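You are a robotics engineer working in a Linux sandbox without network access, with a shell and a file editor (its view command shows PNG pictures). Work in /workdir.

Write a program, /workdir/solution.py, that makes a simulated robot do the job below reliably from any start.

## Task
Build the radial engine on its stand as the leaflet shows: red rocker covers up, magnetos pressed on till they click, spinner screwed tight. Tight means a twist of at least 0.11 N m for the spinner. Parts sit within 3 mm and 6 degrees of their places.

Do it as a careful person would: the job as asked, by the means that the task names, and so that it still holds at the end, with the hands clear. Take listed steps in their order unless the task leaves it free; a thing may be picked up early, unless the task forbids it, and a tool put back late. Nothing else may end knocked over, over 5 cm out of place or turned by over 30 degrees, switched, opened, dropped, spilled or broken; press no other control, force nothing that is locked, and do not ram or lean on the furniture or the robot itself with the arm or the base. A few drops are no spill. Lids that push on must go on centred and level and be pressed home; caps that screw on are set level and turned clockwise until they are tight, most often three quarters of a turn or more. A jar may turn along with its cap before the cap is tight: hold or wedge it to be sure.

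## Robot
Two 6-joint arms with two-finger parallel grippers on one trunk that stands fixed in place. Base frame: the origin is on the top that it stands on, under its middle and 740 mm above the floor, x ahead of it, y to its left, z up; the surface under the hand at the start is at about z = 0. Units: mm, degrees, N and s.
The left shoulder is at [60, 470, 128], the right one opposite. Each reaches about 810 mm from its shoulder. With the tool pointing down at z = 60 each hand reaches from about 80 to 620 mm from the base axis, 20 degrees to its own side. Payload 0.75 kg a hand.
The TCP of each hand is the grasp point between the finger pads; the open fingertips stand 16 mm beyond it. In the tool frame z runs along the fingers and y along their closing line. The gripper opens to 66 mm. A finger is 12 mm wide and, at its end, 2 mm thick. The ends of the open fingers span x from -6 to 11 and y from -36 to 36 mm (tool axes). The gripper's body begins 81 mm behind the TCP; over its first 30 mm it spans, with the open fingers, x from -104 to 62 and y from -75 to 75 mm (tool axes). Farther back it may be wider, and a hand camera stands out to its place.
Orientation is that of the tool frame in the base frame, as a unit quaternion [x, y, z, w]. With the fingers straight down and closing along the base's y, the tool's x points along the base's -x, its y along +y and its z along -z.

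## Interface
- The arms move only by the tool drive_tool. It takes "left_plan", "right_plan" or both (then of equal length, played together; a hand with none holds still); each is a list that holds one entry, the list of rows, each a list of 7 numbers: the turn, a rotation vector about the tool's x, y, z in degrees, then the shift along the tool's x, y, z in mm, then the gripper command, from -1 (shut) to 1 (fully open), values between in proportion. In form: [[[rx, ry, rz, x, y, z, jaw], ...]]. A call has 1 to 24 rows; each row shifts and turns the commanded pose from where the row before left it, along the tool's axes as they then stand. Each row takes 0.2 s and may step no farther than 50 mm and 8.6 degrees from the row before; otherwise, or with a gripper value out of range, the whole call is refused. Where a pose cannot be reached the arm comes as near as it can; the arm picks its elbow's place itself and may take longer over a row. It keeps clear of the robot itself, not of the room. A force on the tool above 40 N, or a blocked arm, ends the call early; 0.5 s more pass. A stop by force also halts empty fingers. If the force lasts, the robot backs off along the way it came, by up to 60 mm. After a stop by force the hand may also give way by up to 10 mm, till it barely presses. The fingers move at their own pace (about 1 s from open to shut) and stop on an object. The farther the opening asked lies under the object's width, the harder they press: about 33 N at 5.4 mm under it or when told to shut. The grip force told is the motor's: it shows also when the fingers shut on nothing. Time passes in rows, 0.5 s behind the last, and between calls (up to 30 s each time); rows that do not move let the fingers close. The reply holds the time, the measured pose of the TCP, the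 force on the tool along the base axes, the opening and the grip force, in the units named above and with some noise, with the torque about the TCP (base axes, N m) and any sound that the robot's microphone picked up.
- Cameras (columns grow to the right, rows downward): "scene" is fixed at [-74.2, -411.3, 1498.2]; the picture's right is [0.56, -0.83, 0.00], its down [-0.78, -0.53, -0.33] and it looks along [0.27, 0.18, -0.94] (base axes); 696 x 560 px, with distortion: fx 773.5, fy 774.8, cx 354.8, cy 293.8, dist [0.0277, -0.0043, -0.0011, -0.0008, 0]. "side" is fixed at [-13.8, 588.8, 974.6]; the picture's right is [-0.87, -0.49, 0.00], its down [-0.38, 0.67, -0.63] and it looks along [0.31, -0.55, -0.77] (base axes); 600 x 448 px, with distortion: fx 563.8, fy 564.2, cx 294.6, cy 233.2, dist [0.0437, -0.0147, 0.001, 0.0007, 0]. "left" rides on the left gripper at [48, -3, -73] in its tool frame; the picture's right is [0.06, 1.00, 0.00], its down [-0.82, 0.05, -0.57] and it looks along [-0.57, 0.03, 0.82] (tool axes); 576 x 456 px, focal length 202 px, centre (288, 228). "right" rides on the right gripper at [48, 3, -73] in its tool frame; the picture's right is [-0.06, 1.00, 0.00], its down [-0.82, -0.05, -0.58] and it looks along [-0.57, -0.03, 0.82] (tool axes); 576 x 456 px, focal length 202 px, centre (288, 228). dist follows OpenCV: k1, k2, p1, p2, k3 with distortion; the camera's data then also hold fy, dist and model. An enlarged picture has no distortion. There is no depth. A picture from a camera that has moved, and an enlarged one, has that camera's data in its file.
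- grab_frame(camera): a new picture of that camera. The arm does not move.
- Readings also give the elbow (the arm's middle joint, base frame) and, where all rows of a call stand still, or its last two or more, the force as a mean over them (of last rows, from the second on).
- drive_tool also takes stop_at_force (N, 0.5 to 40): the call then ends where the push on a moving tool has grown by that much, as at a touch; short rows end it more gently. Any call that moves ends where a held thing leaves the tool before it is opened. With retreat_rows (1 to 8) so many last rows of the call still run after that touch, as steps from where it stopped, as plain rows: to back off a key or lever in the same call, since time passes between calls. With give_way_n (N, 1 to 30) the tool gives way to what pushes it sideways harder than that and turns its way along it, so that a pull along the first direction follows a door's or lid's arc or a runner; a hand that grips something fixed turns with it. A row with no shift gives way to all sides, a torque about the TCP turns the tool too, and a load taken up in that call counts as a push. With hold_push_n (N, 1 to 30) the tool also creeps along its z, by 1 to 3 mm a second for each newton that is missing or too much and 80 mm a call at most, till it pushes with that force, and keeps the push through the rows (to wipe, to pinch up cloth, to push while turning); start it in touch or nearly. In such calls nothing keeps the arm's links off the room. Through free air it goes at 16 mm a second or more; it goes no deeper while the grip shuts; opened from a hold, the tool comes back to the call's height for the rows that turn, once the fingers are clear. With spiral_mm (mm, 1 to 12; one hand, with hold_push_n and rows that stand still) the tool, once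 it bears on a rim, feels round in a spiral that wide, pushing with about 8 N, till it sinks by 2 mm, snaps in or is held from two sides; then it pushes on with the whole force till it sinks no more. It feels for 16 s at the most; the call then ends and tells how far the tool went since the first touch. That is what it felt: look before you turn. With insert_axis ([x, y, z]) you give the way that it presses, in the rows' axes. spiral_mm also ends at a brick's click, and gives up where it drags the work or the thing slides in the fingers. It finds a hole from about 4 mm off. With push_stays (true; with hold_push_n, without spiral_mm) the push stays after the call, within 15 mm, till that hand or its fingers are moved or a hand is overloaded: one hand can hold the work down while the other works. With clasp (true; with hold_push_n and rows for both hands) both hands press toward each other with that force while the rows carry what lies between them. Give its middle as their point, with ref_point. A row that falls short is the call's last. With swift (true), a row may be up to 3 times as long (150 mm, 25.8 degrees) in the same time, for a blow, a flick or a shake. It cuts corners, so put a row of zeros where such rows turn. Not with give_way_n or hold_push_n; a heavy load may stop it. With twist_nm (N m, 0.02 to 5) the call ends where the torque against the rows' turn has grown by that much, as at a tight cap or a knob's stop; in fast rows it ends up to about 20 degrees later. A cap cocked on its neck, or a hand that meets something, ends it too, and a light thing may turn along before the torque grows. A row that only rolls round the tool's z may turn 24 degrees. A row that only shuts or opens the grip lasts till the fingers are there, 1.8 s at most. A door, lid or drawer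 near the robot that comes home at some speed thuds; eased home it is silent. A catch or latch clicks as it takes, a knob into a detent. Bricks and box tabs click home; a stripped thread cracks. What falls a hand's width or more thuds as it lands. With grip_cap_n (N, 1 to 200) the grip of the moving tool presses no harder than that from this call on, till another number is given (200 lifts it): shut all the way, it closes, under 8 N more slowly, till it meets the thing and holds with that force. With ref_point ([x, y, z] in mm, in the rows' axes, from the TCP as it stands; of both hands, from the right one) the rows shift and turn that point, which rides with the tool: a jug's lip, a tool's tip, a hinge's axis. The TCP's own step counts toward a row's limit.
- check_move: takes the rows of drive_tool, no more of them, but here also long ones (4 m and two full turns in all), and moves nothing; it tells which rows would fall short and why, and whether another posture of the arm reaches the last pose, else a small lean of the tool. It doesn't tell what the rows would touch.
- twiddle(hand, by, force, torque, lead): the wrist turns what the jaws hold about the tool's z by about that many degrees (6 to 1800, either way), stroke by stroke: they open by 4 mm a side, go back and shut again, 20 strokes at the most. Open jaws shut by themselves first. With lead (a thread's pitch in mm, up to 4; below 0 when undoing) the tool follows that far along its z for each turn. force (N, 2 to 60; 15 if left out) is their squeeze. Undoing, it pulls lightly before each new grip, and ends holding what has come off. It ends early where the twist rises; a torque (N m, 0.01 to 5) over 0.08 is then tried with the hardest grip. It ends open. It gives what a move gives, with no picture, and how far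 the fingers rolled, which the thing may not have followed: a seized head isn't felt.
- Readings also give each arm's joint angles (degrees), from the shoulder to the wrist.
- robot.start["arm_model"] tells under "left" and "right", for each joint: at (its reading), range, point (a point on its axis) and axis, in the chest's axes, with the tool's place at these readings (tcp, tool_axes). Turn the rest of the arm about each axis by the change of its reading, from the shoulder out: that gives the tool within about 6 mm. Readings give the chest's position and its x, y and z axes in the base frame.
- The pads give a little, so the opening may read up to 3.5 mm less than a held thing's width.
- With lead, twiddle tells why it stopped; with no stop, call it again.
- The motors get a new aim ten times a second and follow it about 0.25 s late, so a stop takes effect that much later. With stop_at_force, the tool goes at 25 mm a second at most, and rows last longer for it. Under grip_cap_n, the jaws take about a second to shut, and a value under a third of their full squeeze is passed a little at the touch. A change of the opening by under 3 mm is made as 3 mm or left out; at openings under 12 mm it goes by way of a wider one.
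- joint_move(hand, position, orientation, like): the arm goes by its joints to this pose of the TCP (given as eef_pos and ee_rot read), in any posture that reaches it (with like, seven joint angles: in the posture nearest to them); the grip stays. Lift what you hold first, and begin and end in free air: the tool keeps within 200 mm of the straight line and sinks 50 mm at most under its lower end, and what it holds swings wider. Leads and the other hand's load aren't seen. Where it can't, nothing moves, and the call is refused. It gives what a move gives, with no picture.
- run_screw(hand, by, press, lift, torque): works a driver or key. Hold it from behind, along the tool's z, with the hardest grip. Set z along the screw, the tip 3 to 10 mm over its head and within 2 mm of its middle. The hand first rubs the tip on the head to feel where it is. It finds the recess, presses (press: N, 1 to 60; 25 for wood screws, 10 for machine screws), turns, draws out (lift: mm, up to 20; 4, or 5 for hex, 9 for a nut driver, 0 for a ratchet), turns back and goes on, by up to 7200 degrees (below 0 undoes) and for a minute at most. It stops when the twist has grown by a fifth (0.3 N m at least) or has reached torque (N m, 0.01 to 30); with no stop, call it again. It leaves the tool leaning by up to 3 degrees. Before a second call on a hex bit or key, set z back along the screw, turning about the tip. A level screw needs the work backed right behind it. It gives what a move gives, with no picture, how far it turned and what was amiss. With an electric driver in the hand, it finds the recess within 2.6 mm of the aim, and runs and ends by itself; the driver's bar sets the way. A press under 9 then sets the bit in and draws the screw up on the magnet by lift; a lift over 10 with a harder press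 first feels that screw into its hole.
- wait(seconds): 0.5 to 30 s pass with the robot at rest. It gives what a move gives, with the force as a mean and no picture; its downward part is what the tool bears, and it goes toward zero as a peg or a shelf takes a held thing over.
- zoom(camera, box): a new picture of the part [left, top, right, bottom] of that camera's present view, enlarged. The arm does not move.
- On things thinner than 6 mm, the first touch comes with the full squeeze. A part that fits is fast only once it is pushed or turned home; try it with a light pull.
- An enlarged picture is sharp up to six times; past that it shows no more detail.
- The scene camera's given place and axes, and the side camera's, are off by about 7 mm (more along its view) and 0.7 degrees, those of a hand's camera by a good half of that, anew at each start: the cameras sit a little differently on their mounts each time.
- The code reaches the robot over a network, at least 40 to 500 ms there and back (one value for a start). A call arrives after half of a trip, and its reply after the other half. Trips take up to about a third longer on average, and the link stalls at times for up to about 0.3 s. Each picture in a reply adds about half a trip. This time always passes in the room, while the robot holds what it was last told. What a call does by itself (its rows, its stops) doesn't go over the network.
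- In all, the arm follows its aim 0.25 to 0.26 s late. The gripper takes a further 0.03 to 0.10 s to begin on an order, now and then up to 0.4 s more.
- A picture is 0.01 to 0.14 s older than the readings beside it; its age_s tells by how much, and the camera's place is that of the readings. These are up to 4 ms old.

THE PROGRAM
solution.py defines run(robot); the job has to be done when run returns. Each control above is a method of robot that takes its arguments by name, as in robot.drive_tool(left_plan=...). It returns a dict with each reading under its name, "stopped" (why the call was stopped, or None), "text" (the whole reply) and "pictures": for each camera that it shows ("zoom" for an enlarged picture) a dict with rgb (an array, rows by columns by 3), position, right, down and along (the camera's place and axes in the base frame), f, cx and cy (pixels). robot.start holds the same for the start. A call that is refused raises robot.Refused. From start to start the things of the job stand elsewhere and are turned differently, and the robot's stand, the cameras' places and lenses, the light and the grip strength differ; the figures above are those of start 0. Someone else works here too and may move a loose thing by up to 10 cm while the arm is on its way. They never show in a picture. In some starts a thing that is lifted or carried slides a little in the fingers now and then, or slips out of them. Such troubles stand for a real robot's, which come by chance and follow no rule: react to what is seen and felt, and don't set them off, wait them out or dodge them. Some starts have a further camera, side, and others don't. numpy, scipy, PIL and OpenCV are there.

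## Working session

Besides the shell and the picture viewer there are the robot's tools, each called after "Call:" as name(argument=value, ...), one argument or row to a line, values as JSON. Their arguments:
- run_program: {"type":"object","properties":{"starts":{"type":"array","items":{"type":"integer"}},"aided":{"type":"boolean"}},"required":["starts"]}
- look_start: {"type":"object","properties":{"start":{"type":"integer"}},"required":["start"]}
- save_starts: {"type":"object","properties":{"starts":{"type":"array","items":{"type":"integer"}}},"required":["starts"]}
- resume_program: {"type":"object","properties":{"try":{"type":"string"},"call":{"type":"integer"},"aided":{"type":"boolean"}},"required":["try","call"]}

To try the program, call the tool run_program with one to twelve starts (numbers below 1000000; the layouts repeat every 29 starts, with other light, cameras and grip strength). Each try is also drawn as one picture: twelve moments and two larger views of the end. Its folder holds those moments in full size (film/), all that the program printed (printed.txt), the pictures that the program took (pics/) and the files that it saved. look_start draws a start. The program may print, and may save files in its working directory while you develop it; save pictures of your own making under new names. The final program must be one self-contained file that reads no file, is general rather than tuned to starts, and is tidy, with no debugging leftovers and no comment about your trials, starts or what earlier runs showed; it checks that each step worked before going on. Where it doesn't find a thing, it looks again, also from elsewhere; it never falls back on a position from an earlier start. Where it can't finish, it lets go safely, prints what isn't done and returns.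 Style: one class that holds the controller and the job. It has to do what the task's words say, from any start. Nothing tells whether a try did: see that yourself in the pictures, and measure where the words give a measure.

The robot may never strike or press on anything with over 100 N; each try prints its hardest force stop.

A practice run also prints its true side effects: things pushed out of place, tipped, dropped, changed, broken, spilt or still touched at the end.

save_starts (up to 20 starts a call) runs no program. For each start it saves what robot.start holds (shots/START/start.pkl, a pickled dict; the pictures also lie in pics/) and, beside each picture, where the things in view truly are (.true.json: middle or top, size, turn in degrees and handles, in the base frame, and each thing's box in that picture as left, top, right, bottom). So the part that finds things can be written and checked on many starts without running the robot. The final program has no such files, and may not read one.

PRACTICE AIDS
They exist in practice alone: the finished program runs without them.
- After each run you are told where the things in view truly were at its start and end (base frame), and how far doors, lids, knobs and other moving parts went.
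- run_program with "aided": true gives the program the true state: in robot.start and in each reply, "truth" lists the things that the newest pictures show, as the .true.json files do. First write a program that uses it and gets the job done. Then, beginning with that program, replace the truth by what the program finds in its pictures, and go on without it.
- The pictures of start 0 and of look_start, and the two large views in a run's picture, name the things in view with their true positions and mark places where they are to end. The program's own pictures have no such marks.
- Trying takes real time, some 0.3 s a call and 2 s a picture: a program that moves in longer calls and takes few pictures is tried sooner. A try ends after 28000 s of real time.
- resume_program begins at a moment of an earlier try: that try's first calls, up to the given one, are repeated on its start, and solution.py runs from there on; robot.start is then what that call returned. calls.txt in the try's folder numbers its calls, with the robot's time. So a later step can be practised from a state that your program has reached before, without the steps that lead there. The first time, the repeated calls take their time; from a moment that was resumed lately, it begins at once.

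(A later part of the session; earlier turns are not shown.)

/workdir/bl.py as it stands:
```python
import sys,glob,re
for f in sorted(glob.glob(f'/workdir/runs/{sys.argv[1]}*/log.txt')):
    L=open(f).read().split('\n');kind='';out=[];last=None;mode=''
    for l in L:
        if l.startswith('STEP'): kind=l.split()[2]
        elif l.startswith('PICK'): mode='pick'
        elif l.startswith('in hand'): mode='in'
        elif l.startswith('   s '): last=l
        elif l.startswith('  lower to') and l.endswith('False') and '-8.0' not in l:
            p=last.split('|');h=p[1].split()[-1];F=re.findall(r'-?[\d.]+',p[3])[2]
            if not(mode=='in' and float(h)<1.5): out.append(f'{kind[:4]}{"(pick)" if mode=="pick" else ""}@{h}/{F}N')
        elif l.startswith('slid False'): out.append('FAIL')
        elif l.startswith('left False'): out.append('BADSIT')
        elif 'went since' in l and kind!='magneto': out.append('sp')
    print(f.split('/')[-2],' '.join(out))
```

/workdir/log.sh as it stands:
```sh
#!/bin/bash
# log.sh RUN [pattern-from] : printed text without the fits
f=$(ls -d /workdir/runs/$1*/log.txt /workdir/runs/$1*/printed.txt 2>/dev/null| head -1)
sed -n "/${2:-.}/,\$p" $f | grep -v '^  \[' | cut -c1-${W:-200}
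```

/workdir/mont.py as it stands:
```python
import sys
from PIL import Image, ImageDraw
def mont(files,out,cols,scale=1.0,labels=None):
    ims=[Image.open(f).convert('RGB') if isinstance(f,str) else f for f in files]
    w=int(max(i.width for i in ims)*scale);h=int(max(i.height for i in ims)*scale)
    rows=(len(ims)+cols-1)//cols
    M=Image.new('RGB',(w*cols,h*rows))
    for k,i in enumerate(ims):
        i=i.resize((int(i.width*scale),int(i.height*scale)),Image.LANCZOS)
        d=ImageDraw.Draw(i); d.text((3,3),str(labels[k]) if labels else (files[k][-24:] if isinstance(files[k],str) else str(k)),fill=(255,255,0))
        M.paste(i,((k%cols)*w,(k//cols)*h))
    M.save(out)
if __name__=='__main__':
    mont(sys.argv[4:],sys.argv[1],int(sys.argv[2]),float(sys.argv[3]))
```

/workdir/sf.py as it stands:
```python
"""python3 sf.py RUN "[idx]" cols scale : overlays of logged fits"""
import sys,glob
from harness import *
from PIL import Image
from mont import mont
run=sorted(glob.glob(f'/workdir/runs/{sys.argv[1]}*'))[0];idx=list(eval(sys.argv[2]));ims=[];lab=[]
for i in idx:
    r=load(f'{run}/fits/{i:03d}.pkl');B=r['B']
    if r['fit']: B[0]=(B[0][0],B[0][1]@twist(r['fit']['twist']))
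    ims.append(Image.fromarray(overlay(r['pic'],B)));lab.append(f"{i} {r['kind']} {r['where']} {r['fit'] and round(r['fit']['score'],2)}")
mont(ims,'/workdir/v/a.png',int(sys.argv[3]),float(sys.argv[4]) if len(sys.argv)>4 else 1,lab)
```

Call:
run_program(
  starts=[31,32,33,34,35,39,40,42,44,45],
)

```text
start 31: the program ran to its end; ended at 1759 s after 1071 calls; force stops 0; side effects: none; picture: runs/032_start31/film.png
truly, at the start (base frame, mm): engine stand middle [324.0, -226.0, 75.0], turned -96.0 degrees; exhaust ring middle [275.0, -430.0, 15.0], turned -83.0 degrees; cam drum middle [275.0, -430.0, 20.0], turned -83.0 degrees; engine cylinder middle [218.0, -6.0, 24.0], turned -102.0 degrees; engine cylinder middle [238.0, 86.0, 24.0], turned -102.0 degrees; engine cylinder middle [282.0, -20.0, 24.0], turned -102.0 degrees; engine cylinder middle [302.0, 72.0, 24.0], turned -102.0 degrees; engine cylinder middle [346.0, -34.0, 24.0], turned -102.0 degrees; engine cylinder middle [367.0, 57.0, 24.0], turned -102.0 degrees; engine cylinder middle [411.0, -49.0, 24.0], turned -102.0 degrees; front crankcase middle [422.0, -391.0, 23.0], turned -83.0 degrees; planet gear middle [336.0, -552.0, 14.0], turned -83.0 degrees; planet gear middle [383.0, -546.0, 14.0], turned -83.0 degrees; planet gear middle [431.0, -541.0, 14.0], turned -83.0 degrees; sun gear middle [479.0, -535.0, 19.0], turned -83.0 degrees; nose case middle [443.0, 42.0, 24.0], turned -102.0 degrees
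truly, at the end (base frame, mm): engine stand middle [324.0, -225.0, 75.0], turned -96.0 degrees; exhaust ring middle [324.0, -225.0, 41.0], turned -56.0 degrees; cam drum middle [324.0, -226.0, 58.0], turned -69.0 degrees; engine cylinder middle [383.0, -232.0, 64.0], turned -6.0 degrees; engine cylinder middle [269.0, -245.0, 64.0], turned -160.0 degrees; engine cylinder middle [366.0, -183.0, 64.0], turned 45.0 degrees; engine cylinder middle [317.0, -167.0, 64.0], turned 97.0 degrees; engine cylinder middle [274.0, -194.0, 64.0], turned 148.0 degrees; engine cylinder middle [356.0, -276.0, 64.0], turned -58.0 degrees; engine cylinder middle [305.0, -282.0, 64.0], turned -109.0 degrees; front crankcase middle [322.0, -225.0, 85.0], turned -96.0 degrees; planet gear middle [313.0, -240.0, 94.0], turned -103.0 degrees; planet gear middle [317.0, -209.0, 94.0], turned -44.0 degrees; planet gear middle [342.0, -227.0, 94.0], turned 6.0 degrees; sun gear middle [324.0, -226.0, 99.0], turned -7.0 degrees; nose case middle [325.0, -225.0, 104.0], turned -63.0 degrees
The engine is built.
t 1759.0 real 1940

start 32: the program ran to its end; ended at 2125 s after 1244 calls; force stops 0; side effects: none; picture: runs/032_start32/film.png
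truly, at the start (base frame, mm): engine stand middle [410.0, -207.0, 75.0], turned -65.0 degrees; exhaust ring middle [294.0, -409.0, 15.0], turned -96.0 degrees; cam drum middle [294.0, -409.0, 20.0], turned -96.0 degrees; engine cylinder middle [174.0, -34.0, 24.0], turned -68.0 degrees; engine cylinder middle [139.0, 53.0, 24.0], turned -68.0 degrees; engine cylinder middle [235.0, -9.0, 24.0], turned -68.0 degrees; engine cylinder middle [200.0, 78.0, 24.0], turned -68.0 degrees; engine cylinder middle [296.0, 16.0, 24.0], turned -68.0 degrees; engine cylinder middle [261.0, 103.0, 24.0], turned -68.0 degrees; engine cylinder middle [358.0, 41.0, 24.0], turned -68.0 degrees; front crankcase middle [445.0, -403.0, 23.0], turned -96.0 degrees; planet gear middle [326.0, -541.0, 14.0], turned -96.0 degrees; planet gear middle [373.0, -546.0, 14.0], turned -96.0 degrees; planet gear middle [421.0, -551.0, 14.0], turned -96.0 degrees; sun gear middle [469.0, -556.0, 19.0], turned -96.0 degrees; nose case middle [332.0, 134.0, 24.0], turned -68.0 degrees
truly, at the end (base frame, mm): engine stand middle [405.0, -203.0, 75.0], turned -60.0 degrees; exhaust ring middle [404.0, -203.0, 41.0], turned 148.0 degrees; cam drum middle [405.0, -203.0, 58.0], turned -126.0 degrees; engine cylinder middle [456.0, -174.0, 64.0], turned 30.0 degrees; engine cylinder middle [460.0, -224.0, 64.0], turned -21.0 degrees; engine cylinder middle [414.0, -144.0, 64.0], turned 81.0 degrees; engine cylinder middle [422.0, -259.0, 64.0], turned -73.0 degrees; engine cylinder middle [365.0, -159.0, 64.0], turned 132.0 degrees; engine cylinder middle [371.0, -252.0, 64.0], turned -124.0 degrees; engine cylinder middle [345.0, -207.0, 64.0], turned -176.0 degrees; front crankcase middle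 [402.0, -204.0, 85.0], turned -60.0 degrees; planet gear middle [419.0, -194.0, 94.0], turned 22.0 degrees; planet gear middle [389.0, -194.0, 94.0], turned -22.0 degrees; planet gear middle [404.0, -221.0, 94.0], turned -115.0 degrees; sun gear middle [404.0, -203.0, 99.0], turned -180.0 degrees; nose case middle [405.0, -203.0, 104.0], turned 99.0 degrees
Trying again: the planet does not go on in this hold.
The engine is built.
t 2124.7 real 2425

start 33: the program ran to its end; ended at 967 s after 1984 calls; force stops 0; side effects: none; picture: runs/032_start33/film.png
truly, at the start (base frame, mm): engine stand middle [406.0, -173.0, 75.0], turned -88.0 degrees; exhaust ring middle [276.0, -421.0, 15.0], turned -91.0 degrees; cam drum middle [276.0, -421.0, 20.0], turned -91.0 degrees; engine cylinder middle [216.0, -8.0, 24.0], turned -80.0 degrees; engine cylinder middle [200.0, 85.0, 24.0], turned -80.0 degrees; engine cylinder middle [281.0, 3.0, 24.0], turned -80.0 degrees; engine cylinder middle [265.0, 96.0, 24.0], turned -80.0 degrees; engine cylinder middle [346.0, 14.0, 24.0], turned -80.0 degrees; engine cylinder middle [330.0, 107.0, 24.0], turned -80.0 degrees; engine cylinder middle [411.0, 25.0, 24.0], turned -80.0 degrees; front crankcase middle [426.0, -401.0, 23.0], turned -91.0 degrees; planet gear middle [320.0, -549.0, 14.0], turned -91.0 degrees; planet gear middle [368.0, -550.0, 14.0], turned -91.0 degrees; planet gear middle [416.0, -551.0, 14.0], turned -91.0 degrees; sun gear middle [464.0, -551.0, 19.0], turned -91.0 degrees; nose case middle [407.0, 121.0, 24.0], turned -80.0 degrees
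truly, at the end (base frame, mm): engine stand middle [406.0, -173.0, 75.0], turned -88.0 degrees; exhaust ring middle [406.0, -173.0, 41.0], turned 18.0 degrees; cam drum middle [406.0, -173.0, 58.0], turned -28.0 degrees; engine cylinder middle [246.0, -4.0, 24.0], turned -79.0 degrees; engine cylinder middle [466.0, -171.0, 64.0], turned 2.0 degrees; engine cylinder middle [281.0, 3.0, 24.0], turned -80.0 degrees; engine cylinder middle [390.0, -116.0, 64.0], turned 106.0 degrees; engine cylinder middle [441.0, -126.0, 64.0], turned 54.0 degrees; engine cylinder middle [352.0, -150.0, 64.0], turned 156.0 degrees; engine cylinder middle [445.0, -218.0, 64.0], turned -49.0 degrees; front crankcase middle [426.0, -401.0, 23.0], turned -91.0 degrees; planet gear middle [320.0, -549.0, 14.0], turned -91.0 degrees; planet gear middle [368.0, -550.0, 14.0], turned -91.0 degrees; planet gear middle [416.0, -551.0, 14.0], turned -91.0 degrees; sun gear middle [464.0, -551.0, 19.0], turned -91.0 degrees; nose case middle [407.0, 121.0, 24.0], turned -80.0 degrees
Trying again: the cylinder is not where it was.
Trying again: the cylinder is out of reach.
Trying again: the cylinder is out of reach.
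Trying again: the cylinder is out of reach.
Trying again: the cylinder is out of reach.
Trying again: the cylinder is out of reach.
Trying again: the cylinder is out of reach.
Giving up: the cylinder is out of reach. Not done: cylinder, cover, magneto, planet, sun, nose, propeller, spinner.
t 527.8 real 935

start 34: the program ran to its end; ended at 1268 s after 1117 calls; force stops 0; side effects: none; picture: runs/032_start34/film.png
truly, at the start (base frame, mm): engine stand middle [376.0, -210.0, 75.0], turned -92.0 degrees; exhaust ring middle [270.0, -379.0, 15.0], turned -91.0 degrees; cam drum middle [270.0, -379.0, 20.0], turned -91.0 degrees; engine cylinder middle [131.0, -38.0, 24.0], turned -94.0 degrees; engine cylinder middle [138.0, 56.0, 24.0], turned -94.0 degrees; engine cylinder middle [197.0, -43.0, 24.0], turned -94.0 degrees; engine cylinder middle [204.0, 51.0, 24.0], turned -94.0 degrees; engine cylinder middle [263.0, -48.0, 24.0], turned -94.0 degrees; engine cylinder middle [270.0, 46.0, 24.0], turned -94.0 degrees; engine cylinder middle [329.0, -53.0, 24.0], turned -94.0 degrees; front crankcase middle [420.0, -360.0, 23.0], turned -91.0 degrees; planet gear middle [313.0, -508.0, 14.0], turned -91.0 degrees; planet gear middle [361.0, -509.0, 14.0], turned -91.0 degrees; planet gear middle [409.0, -510.0, 14.0], turned -91.0 degrees; sun gear middle [457.0, -511.0, 19.0], turned -91.0 degrees; nose case middle [348.0, 41.0, 24.0], turned -94.0 degrees
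truly, at the end (base frame, mm): engine stand middle [376.0, -210.0, 75.0], turned -92.0 degrees; exhaust ring middle [376.0, -210.0, 41.0], turned -18.0 degrees; cam drum middle [376.0, -211.0, 58.0], turned 24.0 degrees; engine cylinder middle [436.0, -212.0, 64.0], turned -2.0 degrees; engine cylinder middle [412.0, -258.0, 64.0], turned -53.0 degrees; engine cylinder middle [365.0, -152.0, 64.0], turned 101.0 degrees; engine cylinder middle [324.0, -183.0, 64.0], turned 152.0 degrees; engine cylinder middle [415.0, -165.0, 64.0], turned 49.0 degrees; engine cylinder middle [361.0, -267.0, 64.0], turned -105.0 degrees; engine cylinder middle [322.0, -234.0, 64.0], turned -156.0 degrees; front crankcase middle [374.0, -210.0, 85.0], turned -92.0 degrees; planet gear middle [394.0, -211.0, 94.0], turned -100.0 degrees; planet gear middle [367.0, -195.0, 94.0], turned -161.0 degrees; planet gear middle [366.0, -225.0, 94.0], turned -55.0 degrees; sun gear middle [376.0, -210.0, 99.0], turned 18.0 degrees; nose case middle [376.0, -210.0, 104.0], turned 83.0 degrees
Trying again: a pose is out of reach.
The engine is built.
t 1268.0 real 1538

start 35: the program ran to its end; ended at 1546 s after 1130 calls; force stops 0; side effects: none; picture: runs/032_start35/film.png
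truly, at the start (base frame, mm): engine stand middle [361.0, -208.0, 75.0], turned -73.0 degrees; exhaust ring middle [267.0, -399.0, 15.0], turned -99.0 degrees; cam drum middle [267.0, -399.0, 20.0], turned -99.0 degrees; engine cylinder middle [215.0, 2.0, 24.0], turned -104.0 degrees; engine cylinder middle [238.0, 93.0, 24.0], turned -104.0 degrees; engine cylinder middle [278.0, -15.0, 24.0], turned -104.0 degrees; engine cylinder middle [302.0, 76.0, 24.0], turned -104.0 degrees; engine cylinder middle [342.0, -31.0, 24.0], turned -104.0 degrees; engine cylinder middle [366.0, 60.0, 24.0], turned -104.0 degrees; engine cylinder middle [406.0, -48.0, 24.0], turned -104.0 degrees; front crankcase middle [418.0, -401.0, 23.0], turned -99.0 degrees; planet gear middle [292.0, -533.0, 14.0], turned -99.0 degrees; planet gear middle [340.0, -540.0, 14.0], turned -99.0 degrees; planet gear middle [387.0, -548.0, 14.0], turned -99.0 degrees; sun gear middle [435.0, -555.0, 19.0], turned -99.0 degrees; nose case middle [442.0, 42.0, 24.0], turned -104.0 degrees
truly, at the end (base frame, mm): engine stand middle [361.0, -208.0, 75.0], turned -73.0 degrees; exhaust ring middle [361.0, -208.0, 41.0], turned -36.0 degrees; cam drum middle [361.0, -209.0, 58.0], turned -172.0 degrees; engine cylinder middle [383.0, -153.0, 64.0], turned 69.0 degrees; engine cylinder middle [410.0, -242.0, 64.0], turned -34.0 degrees; engine cylinder middle [303.0, -199.0, 64.0], turned 171.0 degrees; engine cylinder middle [332.0, -156.0, 64.0], turned 120.0 degrees; engine cylinder middle [318.0, -248.0, 64.0], turned -137.0 degrees; engine cylinder middle [366.0, -267.0, 64.0], turned -85.0 degrees; engine cylinder middle [418.0, -191.0, 64.0], turned 17.0 degrees; front crankcase middle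 [359.0, -209.0, 85.0], turned -73.0 degrees; planet gear middle [378.0, -204.0, 94.0], turned -172.0 degrees; planet gear middle [348.0, -197.0, 94.0], turned -38.0 degrees; planet gear middle [357.0, -226.0, 94.0], turned -127.0 degrees; sun gear middle [361.0, -208.0, 99.0], turned -176.0 degrees; nose case middle [361.0, -208.0, 104.0], turned 62.0 degrees
Trying again: the cylinder is not where it was.
The engine is built.
t 1545.7 real 1798

start 39: the program ran to its end; ended at 1190 s after 1024 calls; force stops 0; side effects: none; picture: runs/032_start39/film.png
truly, at the start (base frame, mm): engine stand middle [351.0, -211.0, 75.0], turned -74.0 degrees; exhaust ring middle [295.0, -394.0, 15.0], turned -93.0 degrees; cam drum middle [295.0, -394.0, 20.0], turned -93.0 degrees; engine cylinder middle [211.0, 5.0, 24.0], turned -90.0 degrees; engine cylinder middle [211.0, 99.0, 24.0], turned -90.0 degrees; engine cylinder middle [277.0, 5.0, 24.0], turned -90.0 degrees; engine cylinder middle [277.0, 99.0, 24.0], turned -90.0 degrees; engine cylinder middle [343.0, 5.0, 24.0], turned -90.0 degrees; engine cylinder middle [343.0, 99.0, 24.0], turned -90.0 degrees; engine cylinder middle [409.0, 5.0, 24.0], turned -90.0 degrees; front crankcase middle [445.0, -381.0, 23.0], turned -93.0 degrees; planet gear middle [334.0, -525.0, 14.0], turned -93.0 degrees; planet gear middle [382.0, -527.0, 14.0], turned -93.0 degrees; planet gear middle [430.0, -530.0, 14.0], turned -93.0 degrees; sun gear middle [477.0, -532.0, 19.0], turned -93.0 degrees; nose case middle [421.0, 101.0, 24.0], turned -90.0 degrees
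truly, at the end (base frame, mm): engine stand middle [351.0, -211.0, 75.0], turned -74.0 degrees; exhaust ring middle [351.0, -211.0, 41.0], turned 150.0 degrees; cam drum middle [351.0, -211.0, 58.0], turned -76.0 degrees; engine cylinder middle [408.0, -195.0, 64.0], turned 16.0 degrees; engine cylinder middle [400.0, -245.0, 64.0], turned -35.0 degrees; engine cylinder middle [374.0, -156.0, 64.0], turned 68.0 degrees; engine cylinder middle [354.0, -270.0, 64.0], turned -87.0 degrees; engine cylinder middle [323.0, -159.0, 64.0], turned 118.0 degrees; engine cylinder middle [293.0, -200.0, 64.0], turned 170.0 degrees; engine cylinder middle [307.0, -250.0, 64.0], turned -138.0 degrees; front crankcase middle [349.0, -212.0, 85.0], turned -74.0 degrees; planet gear middle [368.0, -206.0, 94.0], turned 37.0 degrees; planet gear middle [339.0, -199.0, 94.0], turned -38.0 degrees; planet gear middle [347.0, -228.0, 94.0], turned -98.0 degrees; sun gear middle [351.0, -211.0, 99.0], turned -75.0 degrees; nose case middle [351.0, -211.0, 104.0], turned -178.0 degrees
The engine is built.
t 1190.1 real 1436

start 40: the program ran to its end; ended at 1302 s after 1145 calls; force stops 0; side effects: none; picture: runs/032_start40/film.png
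truly, at the start (base frame, mm): engine stand middle [382.0, -240.0, 75.0], turned -119.0 degrees; exhaust ring middle [266.0, -446.0, 15.0], turned -85.0 degrees; cam drum middle [266.0, -446.0, 20.0], turned -85.0 degrees; engine cylinder middle [225.0, -50.0, 24.0], turned -90.0 degrees; engine cylinder middle [225.0, 44.0, 24.0], turned -90.0 degrees; engine cylinder middle [291.0, -50.0, 24.0], turned -90.0 degrees; engine cylinder middle [291.0, 44.0, 24.0], turned -90.0 degrees; engine cylinder middle [357.0, -50.0, 24.0], turned -90.0 degrees; engine cylinder middle [357.0, 44.0, 24.0], turned -90.0 degrees; engine cylinder middle [423.0, -50.0, 24.0], turned -90.0 degrees; front crankcase middle [414.0, -411.0, 23.0], turned -85.0 degrees; planet gear middle [323.0, -569.0, 14.0], turned -85.0 degrees; planet gear middle [371.0, -565.0, 14.0], turned -85.0 degrees; planet gear middle [419.0, -561.0, 14.0], turned -85.0 degrees; sun gear middle [467.0, -557.0, 19.0], turned -85.0 degrees; nose case middle [435.0, 46.0, 24.0], turned -90.0 degrees
truly, at the end (base frame, mm): engine stand middle [382.0, -239.0, 75.0], turned -119.0 degrees; exhaust ring middle [382.0, -239.0, 41.0], turned -38.0 degrees; cam drum middle [382.0, -239.0, 58.0], turned 158.0 degrees; engine cylinder middle [436.0, -217.0, 64.0], turned 23.0 degrees; engine cylinder middle [347.0, -191.0, 64.0], turned 126.0 degrees; engine cylinder middle [398.0, -183.0, 64.0], turned 74.0 degrees; engine cylinder middle [392.0, -298.0, 64.0], turned -80.0 degrees; engine cylinder middle [434.0, -268.0, 64.0], turned -28.0 degrees; engine cylinder middle [323.0, -236.0, 64.0], turned 177.0 degrees; engine cylinder middle [343.0, -284.0, 64.0], turned -131.0 degrees; front crankcase middle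 [380.0, -238.0, 85.0], turned -119.0 degrees; planet gear middle [398.0, -248.0, 94.0], turned 174.0 degrees; planet gear middle [382.0, -222.0, 94.0], turned -75.0 degrees; planet gear middle [367.0, -248.0, 94.0], turned -157.0 degrees; sun gear middle [382.0, -239.0, 99.0], turned 143.0 degrees; nose case middle [382.0, -239.0, 104.0], turned 32.0 degrees
Trying again: the cylinder is not where it was.
The engine is built.
t 1301.8 real 1550

start 42: the program ran to its end; ended at 1507 s after 1037 calls; force stops 0; side effects: none; picture: runs/032_start42/film.png
truly, at the start (base frame, mm): engine stand middle [345.0, -176.0, 75.0], turned -103.0 degrees; exhaust ring middle [269.0, -411.0, 15.0], turned -76.0 degrees; cam drum middle [269.0, -411.0, 20.0], turned -76.0 degrees; engine cylinder middle [191.0, 19.0, 24.0], turned -93.0 degrees; engine cylinder middle [195.0, 113.0, 24.0], turned -93.0 degrees; engine cylinder middle [257.0, 16.0, 24.0], turned -93.0 degrees; engine cylinder middle [261.0, 110.0, 24.0], turned -93.0 degrees; engine cylinder middle [322.0, 13.0, 24.0], turned -93.0 degrees; engine cylinder middle [327.0, 107.0, 24.0], turned -93.0 degrees; engine cylinder middle [388.0, 10.0, 24.0], turned -93.0 degrees; front crankcase middle [409.0, -355.0, 23.0], turned -76.0 degrees; planet gear middle [344.0, -525.0, 14.0], turned -76.0 degrees; planet gear middle [390.0, -514.0, 14.0], turned -76.0 degrees; planet gear middle [437.0, -502.0, 14.0], turned -76.0 degrees; sun gear middle [484.0, -491.0, 19.0], turned -76.0 degrees; nose case middle [405.0, 104.0, 24.0], turned -93.0 degrees
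truly, at the end (base frame, mm): engine stand middle [345.0, -176.0, 75.0], turned -103.0 degrees; exhaust ring middle [345.0, -176.0, 41.0], turned -45.0 degrees; cam drum middle [345.0, -176.0, 58.0], turned -71.0 degrees; engine cylinder middle [392.0, -139.0, 64.0], turned 38.0 degrees; engine cylinder middle [402.0, -190.0, 64.0], turned -13.0 degrees; engine cylinder middle [345.0, -116.0, 64.0], turned 89.0 degrees; engine cylinder middle [299.0, -138.0, 64.0], turned 141.0 degrees; engine cylinder middle [287.0, -189.0, 64.0], turned -168.0 degrees; engine cylinder middle [370.0, -229.0, 64.0], turned -65.0 degrees; engine cylinder middle [319.0, -229.0, 64.0], turned -116.0 degrees; front crankcase middle [342.0, -175.0, 85.0], turned -104.0 degrees; planet gear middle [362.0, -180.0, 94.0], turned -71.0 degrees; planet gear middle [339.0, -158.0, 94.0], turned 46.0 degrees; planet gear middle [332.0, -188.0, 94.0], turned 137.0 degrees; sun gear middle [345.0, -175.0, 99.0], turned -36.0 degrees; nose case middle [345.0, -176.0, 104.0], turned 151.0 degrees
The engine is built.
t 1506.6 real 1702

start 44: the program ran to its end; ended at 1433 s after 1099 calls; force stops 0; side effects: none; picture: runs/032_start44/film.png
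truly, at the start (base frame, mm): engine stand middle [348.0, -253.0, 75.0], turned -88.0 degrees; exhaust ring middle [268.0, -453.0, 15.0], turned -81.0 degrees; cam drum middle [268.0, -453.0, 20.0], turned -81.0 degrees; engine cylinder middle [178.0, -27.0, 24.0], turned -104.0 degrees; engine cylinder middle [201.0, 64.0, 24.0], turned -104.0 degrees; engine cylinder middle [242.0, -43.0, 24.0], turned -104.0 degrees; engine cylinder middle [265.0, 48.0, 24.0], turned -104.0 degrees; engine cylinder middle [307.0, -59.0, 24.0], turned -104.0 degrees; engine cylinder middle [329.0, 33.0, 24.0], turned -104.0 degrees; engine cylinder middle [371.0, -74.0, 24.0], turned -104.0 degrees; front crankcase middle [412.0, -407.0, 23.0], turned -81.0 degrees; planet gear middle [333.0, -572.0, 14.0], turned -81.0 degrees; planet gear middle [381.0, -564.0, 14.0], turned -81.0 degrees; planet gear middle [428.0, -557.0, 14.0], turned -81.0 degrees; sun gear middle [476.0, -549.0, 19.0], turned -81.0 degrees; nose case middle [405.0, 16.0, 24.0], turned -104.0 degrees
truly, at the end (base frame, mm): engine stand middle [349.0, -253.0, 75.0], turned -88.0 degrees; exhaust ring middle [349.0, -253.0, 41.0], turned -46.0 degrees; cam drum middle [348.0, -254.0, 58.0], turned -157.0 degrees; engine cylinder middle [387.0, -298.0, 64.0], turned -49.0 degrees; engine cylinder middle [296.0, -281.0, 64.0], turned -152.0 degrees; engine cylinder middle [384.0, -206.0, 64.0], turned 53.0 degrees; engine cylinder middle [294.0, -229.0, 64.0], turned 157.0 degrees; engine cylinder middle [408.0, -251.0, 64.0], turned 2.0 degrees; engine cylinder middle [333.0, -196.0, 64.0], turned 105.0 degrees; engine cylinder middle [337.0, -312.0, 64.0], turned -101.0 degrees; front crankcase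 middle [347.0, -254.0, 85.0], turned -88.0 degrees; planet gear middle [340.0, -269.0, 94.0], turned -97.0 degrees; planet gear middle [366.0, -253.0, 94.0], turned 24.0 degrees; planet gear middle [339.0, -238.0, 94.0], turned 143.0 degrees; sun gear middle [349.0, -253.0, 99.0], turned 74.0 degrees; nose case middle [348.0, -253.0, 104.0], turned -25.0 degrees
Trying again: the cylinder is not where it was.
The engine is built.
t 1433.0 real 1735

start 45: the program ran to its end; ended at 1321 s after 1149 calls; force stops 0; side effects: none; picture: runs/032_start45/film.png
truly, at the start (base frame, mm): engine stand middle [377.0, -186.0, 75.0], turned -71.0 degrees; exhaust ring middle [283.0, -418.0, 15.0], turned -82.0 degrees; cam drum middle [283.0, -418.0, 20.0], turned -82.0 degrees; engine cylinder middle [112.0, 22.0, 24.0], turned -101.0 degrees; engine cylinder middle [130.0, 114.0, 24.0], turned -101.0 degrees; engine cylinder middle [177.0, 9.0, 24.0], turned -101.0 degrees; engine cylinder middle [195.0, 102.0, 24.0], turned -101.0 degrees; engine cylinder middle [242.0, -3.0, 24.0], turned -101.0 degrees; engine cylinder middle [260.0, 89.0, 24.0], turned -101.0 degrees; engine cylinder middle [307.0, -16.0, 24.0], turned -101.0 degrees; front crankcase middle [429.0, -376.0, 23.0], turned -82.0 degrees; planet gear middle [346.0, -539.0, 14.0], turned -82.0 degrees; planet gear middle [394.0, -532.0, 14.0], turned -82.0 degrees; planet gear middle [441.0, -526.0, 14.0], turned -82.0 degrees; sun gear middle [489.0, -519.0, 19.0], turned -82.0 degrees; nose case middle [336.0, 76.0, 24.0], turned -101.0 degrees
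truly, at the end (base frame, mm): engine stand middle [377.0, -186.0, 75.0], turned -72.0 degrees; exhaust ring middle [377.0, -186.0, 41.0], turned -154.0 degrees; cam drum middle [377.0, -187.0, 58.0], turned 43.0 degrees; engine cylinder middle [398.0, -131.0, 64.0], turned 70.0 degrees; engine cylinder middle [383.0, -245.0, 64.0], turned -84.0 degrees; engine cylinder middle [434.0, -168.0, 64.0], turned 18.0 degrees; engine cylinder middle [319.0, -179.0, 64.0], turned 173.0 degrees; engine cylinder middle [427.0, -219.0, 64.0], turned -34.0 degrees; engine cylinder middle [335.0, -227.0, 64.0], turned -136.0 degrees; engine cylinder middle [347.0, -136.0, 64.0], turned 121.0 degrees; front crankcase middle [375.0, -187.0, 85.0], turned -72.0 degrees; planet gear middle [373.0, -204.0, 94.0], turned -101.0 degrees; planet gear middle [364.0, -175.0, 94.0], turned -19.0 degrees; planet gear middle [394.0, -181.0, 94.0], turned 100.0 degrees; sun gear middle [377.0, -186.0, 99.0], turned -3.0 degrees; nose case middle [377.0, -186.0, 104.0], turned 172.0 degrees
The engine is built.
t 1321.4 real 1581
```

```bash
cd /workdir; python3 bl.py 032; ./log.sh 032_start33 'not where' | grep -v '^   s' | grep -E '^(STEP|PICK|!!|FOUND|SEARCH|MIRAGE)' | head -30; echo; ./log.sh 032_start34 | grep -v '^   s' | grep -B6 -A6 'out of reach'; grep -h 'wind True' runs/032*/log.txt
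```

```text
032_start31 cyli@12.8/17.2N sun@47.2/13.3N sp nose@24.8/14.5N sp FAIL nose@24.7/15.0N sp prop@15.6/16.1N sp
032_start32 drum@89.6/12.0N sp cyli@16.1/14.6N cyli@17.9/9.6N cyli@17.7/10.7N cyli@12.0/14.1N FAIL cove@65.9/12.3N sp plan@9.9/12.7N sp plan@3.1/7.2N sp plan@4.2/17.1N sp FAIL plan@8.6/15.4N sp FAIL plan@8.6/13.2N sp FAIL plan@9.6/11.8N sp plan@3.4/17.9N sp plan@1.5/18.2N nose@24.6/14.7N sp nose@10.6/14.4N sp
032_start33 drum@89.6/1.6N
032_start34 cyli@14.0/11.9N cove@65.2/15.6N sp sun@47.3/15.4N sp nose@24.7/14.5N sp prop@15.3/11.0N sp
032_start35 sun@47.6/13.7N sp nose@39.0/8.6N sp FAIL nose@39.2/14.4N sp prop@29.8/13.6N sp
032_start39 nose@24.7/11.0N sp prop@15.6/14.4N sp
032_start40 cyli@14.7/9.7N cyli@14.0/13.6N cyli@13.5/11.9N sun@47.6/12.2N sp nose@25.4/12.0N sp prop@15.2/15.5N sp
032_start42 cove@14.7/16.0N sp sun@47.2/10.8N sp nose@24.7/9.9N sp prop@15.3/12.3N sp
032_start44 drum@89.5/16.0N sp cyli@13.9/12.3N cyli@13.1/12.6N sun@47.3/15.5N sp FAIL sun@47.2/14.6N sp prop@15.1/14.5N sp
032_start45 drum@90.2/13.8N sp cyli@19.8/12.3N cyli@19.9/13.4N cyli@20.2/11.9N cyli@19.8/10.0N FAIL cove@66.4/14.9N sp FAIL sun@47.7/10.6N sp nose@24.7/8.9N sp prop@16.5/13.8N sp
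!! Trying again: the cylinder is not where it was.
STEP 2 cylinder
SEARCH ['cyl'] [215. -11.] 1
FOUND cylinder [252. -10.] -96 -> [245.2  -8.    8.6] -79 overlap 0.00
PICK right cylinder [345.   9.   8.] tool z [-0.02  0.14 -0.99] yaw 100
STEP 3 cylinder
PICK right cylinder [199.  82.   8.] tool z [-0.02  0.14 -0.99] yaw 100
STEP 4 cylinder
PICK right cylinder [263.  93.   8.] tool z [-0.06  0.31 -0.95] yaw -80
STEP 5 cylinder
PICK right cylinder [409.  22.   8.] tool z [-0.04  0.24 -0.97] yaw 100
STEP 6 cylinder
PICK right cylinder [327. 104.   8.] tool z [-0.07  0.4  -0.91] yaw -80
STEP 7 cylinder
!! Trying again: the cylinder is out of reach.
STEP 7 cylinder
!! Trying again: the cylinder is out of reach.
STEP 7 cylinder
!! Trying again: the cylinder is out of reach.
STEP 7 cylinder
!! Trying again: the cylinder is out of reach.
STEP 7 cylinder
!! Trying again: the cylinder is out of reach.
STEP 7 cylinder
!! Trying again: the cylinder is out of reach.
STEP 7 cylinder
!! Giving up: the cylinder is out of reach. Not done: cylinder, cover, magneto, planet, sun, nose, propeller, spinner.
!! t 527.8 real 935

left True [ 0.12  0.23 -1.1  -0.4   0.08 -0.2 ] [1.7, 0.9, -6.6] 22.0 834.4
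== checkpoint 14 call 768 t 834.4 real 951
STEP 15 sun
PICK right sun [ 467. -518.    8.] tool z [-0.  0. -1.] yaw 96
  lower to 0.0 -> True
in hand [-0.17  0.1  -0.98  0.18  0.08  7.34] 14.3 28.8
!! Trying again: a pose is out of reach.
INSPECT [-0.04 -0.01  0.08  0.05  0.02  0.15]
  lower to -8.0 -> False
STEP 15 sun
PICK right sun [ 468. -518.    8.] tool z [-0.  0. -1.] yaw 96
  lower to 0.0 -> True
in hand [-0.11 -0.28 -0.38 -0.05  0.16  0.05] 14.6 29.2
wind True [-0.02, 0.0, 0.17, 0.15, 0.18, 0.07, -0.01, -0.08, 0.01, 0.14, 0.1, 0.22, 0.25, 0.19] -66.36889545378718
wind True [0.02, 0.01, 0.11, 0.14, 0.18, 0.2, 0.23] -85.70106166992696
wind True [0.08, 0.15, 0.14, 0.21, 0.17, 0.25, 0.28, 0.29] -103.92982047553296
wind True [0.04, 0.06, 0.16, 0.13, 0.16, 0.18, 0.19, 0.18, 0.27, 0.23, 0.26] -75.37452229568348
wind True [0.07, 0.07, 0.09, 0.21, 0.33] -68.65670833547424
wind True [0.02, 0.07, -0.02, -0.2, 0.13, 0.19, 0.25, 0.34] -77.34260360390512
wind True [0.04, 0.07, 0.12, 0.14, 0.18, 0.17, 0.18, 0.22, 0.26] -79.42863412955859
wind True [0.04, 0.04, 0.21, 0.21, 0.24] -89.79418737699345
wind True [0.04, 0.03, -0.14, 0.17, 0.22, 0.27, 0.5] -90.25798296609378
```

```bash
cd /workdir; grep -B70 'planet does not go' runs/032_start32/log.txt | grep -v 'stand  score' | cut -c1-150 | tail -62
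```

```text
  [309] t=1274.0 cover fitted score 0.40 n559 tw [-0.28 -0.5  -0.09 -0.72 -0.03 -0.24] sd [2. 2. 4. 5. 5. 5.] 0.1s
   s -2.2 | -1.03  0.36   22.9 | -0.40 -0.33 -0.10 | F [1.8, 2.1, 3.8] w 14.8
   s -2.2 |  0.58 -0.54   21.9 | -0.42 -0.38 -0.45 | F [-7.5, -8.1, -2.6] w 14.8
   s -2.2 |  0.32  0.56   20.2 | -0.07 -0.05  0.10 | F [0.9, 1.6, 5.4] w 14.8
   s -2.2 |  0.33  0.48   18.4 | -0.07 -0.05  0.10 | F [1.2, 1.7, 5.7] w 14.8
   s -1.5 |  0.25  0.05   16.5 |  0.06 -0.14  0.24 | F [0.3, 1.1, 3.5] w 14.8
   s -2.2 | -0.46 -0.42   13.8 |  0.06  0.24  0.55 | F [-1.3, -1.9, 3.1] w 14.8
   s -2.2 | -0.63 -0.22   11.7 | -0.20  0.15 -0.02 | F [1.3, 2.4, 3.9] w 14.8
   s -2.2 | -0.52  0.73    9.5 |  0.38  0.04 -0.22 | F [-1.2, -0.7, 4.0] w 14.8
   s -1.5 | -0.38 -0.21    8.1 |  0.15  0.04 -0.10 | F [1.3, 1.1, 5.7] w 14.8
  lower to 9.0 -> True
   s -4.1 |  0.47 -0.96    5.7 | -0.07 -0.09 -0.08 | F [0.4, -0.1, 7.8] w 14.8
   s -1.7 |  0.63 -1.64    5.2 | -0.40 -0.33 -0.04 | F [1.3, 1.1, 8.7] w 14.2
   s -1.5 |  0.67 -1.29    4.5 | -0.29 -0.36 -0.26 | F [-0.5, -0.4, 8.2] w 14.2
  lower to 4.0 -> True
   s -2.5 |  0.75 -1.36    4.2 | -0.29 -0.60 -0.35 | F [3.4, 1.5, 14.5] w 14.2
   s -2.5 |  0.76 -1.40    4.2 | -0.40 -0.75 -0.56 | F [0.9, 0.4, 17.1] w 14.2
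  lower to -0.3 -> False
   TEXT ['right_mean force: [1.98, 0.91, 9.13]', 'the right tool went since the first touch: [0.0, -0.2, -0.2]']
  [310] t=1312.4 planet held score 0.02 n269 tw [ 0.12  0.18 -0.35  0.05  0.03 -0.07] sd [0.1 0.2 0.5 0.2 0.2 0.1] 0.1s
  [311] t=1312.4 planet held score 0.41 n273 tw [-0.14  1.19  0.01  0.81  0.51 -9.44] sd [1.1 4.1 4.  8.  3.  3. ] 0.2s
slid False [ 0.56 -0.12  3.96  0.35 -0.6  -9.93] [9.4, 10.1, 10.8] 14.2 1312.4
SLIDE planet [-0.72  0.14 -1.66 -3.14 -1.06 10.23] 1317.7
  [312] t=1321.0 planet held score 0.36 n287 tw [ 0.03  0.06 -0.09  0.18  0.04 -0.25] sd [0.3 0.3 0.6 0.5 0.5 0.5] 0.1s
  [313] t=1321.0 planet held score 0.36 n283 tw [ 0.03  0.07 -0.1   0.2   0.05 -0.26] sd [1.3 4.  4.1 7.9 3.3 3. ] 0.2s
  [316] t=1321.0 cover fitted score 0.39 n581 tw [-0.54 -0.56  0.25  0.05  0.    2.87] sd [0.2 0.2 0.4 0.2 0.2 0.3] 0.1s
  [317] t=1321.0 cover fitted score 0.41 n596 tw [-0.57 -0.63  0.43  0.12  0.13  3.17] sd [2. 2. 4. 5. 5. 5.] 0.1s
   s -2.2 |  1.30 -1.93   21.9 |  0.51 -0.03 -1.40 | F [5.9, 8.2, 1.4] w 14.0
   s -2.2 |  0.05 -1.37   18.1 | -0.00  0.23 -0.74 | F [8.5, 8.2, 0.4] w 14.0
   s -2.2 | -0.22  0.66   14.5 |  0.02  0.05 -0.35 | F [10.2, 7.9, 0.1] w 14.0
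   s -2.2 | -1.12 -0.39   13.7 |  0.18 -0.13 -0.07 | F [-2.8, -1.9, 0.7] w 14.0
   s -2.2 | -0.90 -0.86   13.3 | -0.33  0.12  0.46 | F [1.2, 0.6, 5.1] w 14.0
   s -1.5 | -0.01  0.25   11.1 |  0.04 -0.03 -0.09 | F [0.1, -0.1, 3.0] w 14.0
   s -2.1 | -0.03 -0.41   10.1 | -0.11  0.16 -0.24 | F [1.6, 0.4, 4.7] w 14.0
   s -1.5 |  0.38 -0.48    8.9 |  0.06 -0.19 -0.40 | F [-0.8, -0.4, 6.4] w 14.0
  lower to 9.0 -> True
   s -4.9 |  0.49 -0.67    8.6 | -0.27 -0.45 -0.25 | F [-0.6, 2.4, 15.4] w 14.0
  lower to 4.0 -> False
   TEXT ['right_mean force: [2.55, -2.81, 9.18]', 'the right tool went since the first touch: [-0.7, 0.7, 0.0]']
  [318] t=1353.2 planet held score 0.39 n283 tw [-0.02  0.02 -0.03  0.05 -0.06 -0.27] sd [0.1 0.2 0.5 0.2 0.2 0.1] 0.1s
  [319] t=1353.2 planet held score 0.40 n281 tw [ 0.01  0.03 -0.03  0.1  -0.21 -0.53] sd [1.3 4.  4.  7.9 3.3 3. ] 0.2s
slid False [ 1.27 -0.04  8.61 -1.14 -0.05 -2.46] [7.7, 0.7, 10.5] 14.0 1353.2
SLIDE planet [-0.77  0.12 -1.61 -3.24 -1.28 10.69] 1358.3
  [320] t=1361.2 planet held score 0.40 n281 tw [ 0.02  0.02 -0.02  0.09 -0.02 -0.4 ] sd [0.3 0.3 0.5 0.5 0.5 0.5] 0.1s
  [321] t=1361.2 planet held score 0.40 n276 tw [ 0.03  0.02 -0.01  0.11 -0.06 -0.43] sd [1.3 4.  4.  7.9 3.4 3. ] 0.2s
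  [324] t=1361.2 cover fitted score 0.38 n561 tw [-0.53  0.29  0.23 -0.08  0.01  0.92] sd [0.2 0.2 0.4 0.1 0.1 0.3] 0.1s
  [325] t=1361.2 cover fitted score 0.39 n573 tw [-0.57  0.26  0.32 -0.14  0.12  1.04] sd [2. 2. 4. 5. 5. 5.] 0.1s
   s -2.2 | -0.89  0.16   20.2 |  0.02  0.03 -0.73 | F [1.3, 2.1, 3.6] w 14.0
   s -2.2 | -0.17  0.38   18.0 |  0.14  0.11 -0.27 | F [-0.8, 0.7, 3.7] w 14.0
   s -2.2 |  0.30 -0.26   16.4 |  0.14  0.12 -0.15 | F [0.2, 0.4, 4.4] w 14.0
   s -2.2 | -0.11 -0.36   14.5 | -0.11  0.23 -0.05 | F [0.2, 1.1, 5.1] w 14.0
   s -2.2 | -0.53  0.61   10.5 |  0.02  0.14  0.10 | F [2.5, 2.9, 4.0] w 14.0
   s -1.5 |  0.08  0.31    9.8 | -0.18 -0.11  0.14 | F [-1.1, 0.1, 4.3] w 14.0
   s -1.5 |  0.31 -0.06    9.0 | -0.17 -0.11  0.14 | F [-2.2, -0.8, 5.0] w 14.0
  lower to 9.0 -> True
   s -5.0 |  0.24 -0.46    8.6 | -0.25 -0.32  0.41 | F [-6.1, -1.9, 13.2] w 14.0
  lower to 4.0 -> False
   TEXT ['right_mean force: [2.61, -1.99, 8.98]', 'the right tool went since the first touch: [-1.2, 0.5, -0.4]']
  [326] t=1392.0 planet held score 0.41 n276 tw [-0.02  0.14 -0.02  0.35  0.18 -0.51] sd [0.1 0.2 0.5 0.2 0.2 0.1] 0.1s
  [327] t=1392.0 planet held score 0.40 n264 tw [-0.02  0.17  0.1   0.72  0.17 -0.98] sd [1.3 4.  4.  7.9 3.4 3. ] 0.2s
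slid False [ 0.71  0.83  8.46 -1.12 -0.65 -3.26] [12.9, 7.7, 6.4] 14.0 1392.0
!! Trying again: the planet does not go on in this hold.
```

```bash
cd /workdir; python3 sf.py 032_start32 "[307,309,311,317,319,327]" 3 0.7; ./log.sh 032_start32 'STEP 12' | grep -v '^   s' | grep -E '^(STEP|PICK|slid|left|!!|in hand)' | head -34 | cut -c1-140
```

```text
STEP 12 planet
PICK right planet [ 319. -540.    7.] tool z [-0.06 -0.27 -0.96] yaw 78
in hand [-0.03 -0.56 -0.18 -0.27  0.02 -0.43] 14.8 26.4
slid True [-3.19 -1.41 -0.25 -0.21  0.3   1.76] [-12.9, -14.6, 12.5] 16.5 1234.5
left True [ 0.28  0.66 -2.21  0.93 -0.25  0.33] [1.4, 0.3, -6.1] 22.0 1240.4
STEP 13 planet
PICK right planet [ 367. -545.    8.] tool z [ 0.01 -0.28 -0.96] yaw 93
in hand [ 0.   -0.08 -1.34 -0.19  0.35  1.23] 14.8 27.2
slid False [ 0.56 -0.12  3.96  0.35 -0.6  -9.93] [9.4, 10.1, 10.8] 14.2 1312.4
slid False [ 1.27 -0.04  8.61 -1.14 -0.05 -2.46] [7.7, 0.7, 10.5] 14.0 1353.2
slid False [ 0.71  0.83  8.46 -1.12 -0.65 -3.26] [12.9, 7.7, 6.4] 14.0 1392.0
!! Trying again: the planet does not go on in this hold.
STEP 13 planet
PICK right planet [ 367. -545.    8.] tool z [ 0.02 -0.28 -0.96] yaw 93
in hand [ 0.   -0.47 -1.24 -0.32  0.33  0.93] 14.8 26.8
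slid True [-0.05  0.09  1.5   0.04 -0.13  1.55] [0.6, 2.1, 18.2] 14.0 1504.7
left True [-0.16  0.18 -1.53 -0.21  0.15  3.28] [1.2, 1.9, -4.6] 22.0 1510.5
STEP 14 planet
PICK right planet [ 415. -550.    8.] tool z [ 0.01 -0.28 -0.96] yaw 93
in hand [ 0.1  -1.8  -0.84 -0.44 -0.27 -0.09] 14.8 27.8
slid True [-0.51  0.01 -0.6  -0.03  0.08  0.03] [2.0, 2.3, 4.5] 14.8 1559.5
left True [-0.38  0.14 -1.96  0.68 -0.05 -2.03] [-0.8, 0.0, -5.8] 21.8 1565.2
STEP 15 sun
PICK right sun [ 462. -555.    8.] tool z [ 0.04 -0.4  -0.91] yaw 96
in hand [-0.14  0.11 -2.34 -0.27  0.48 -8.83] 16.5 26.9
slid True [ 0.56 -0.56 -0.23 -0.32  0.05  0.09] [-12.0, -10.1, -0.6] 16.5 1638.0
left True [-0.2  -0.53 -0.18 -0.42  0.3   0.12] [4.0, 3.6, -4.8] 22.5 1643.7
STEP 16 nose
PICK right nose [321. 135.   8.] tool z [ 0.29  0.29 -0.91] yaw -135
in hand [-0.13 -0.35 -1.98 -0.28 -0.34  0.17] 57.0 26.7
slid True [ 0.21  0.32 -0.02  0.52 -0.24  0.25] [-7.3, -5.6, -2.1] 57.0 1724.6
left True [ 0.23 -0.32  0.33  0.03 -0.69  0.  ] [13.2, 9.8, 1.6] 65.0 1731.4
STEP 17 propeller
PICK left propeller [197. 166.   8.] tool z [ 0. -0. -1.] yaw 24
```

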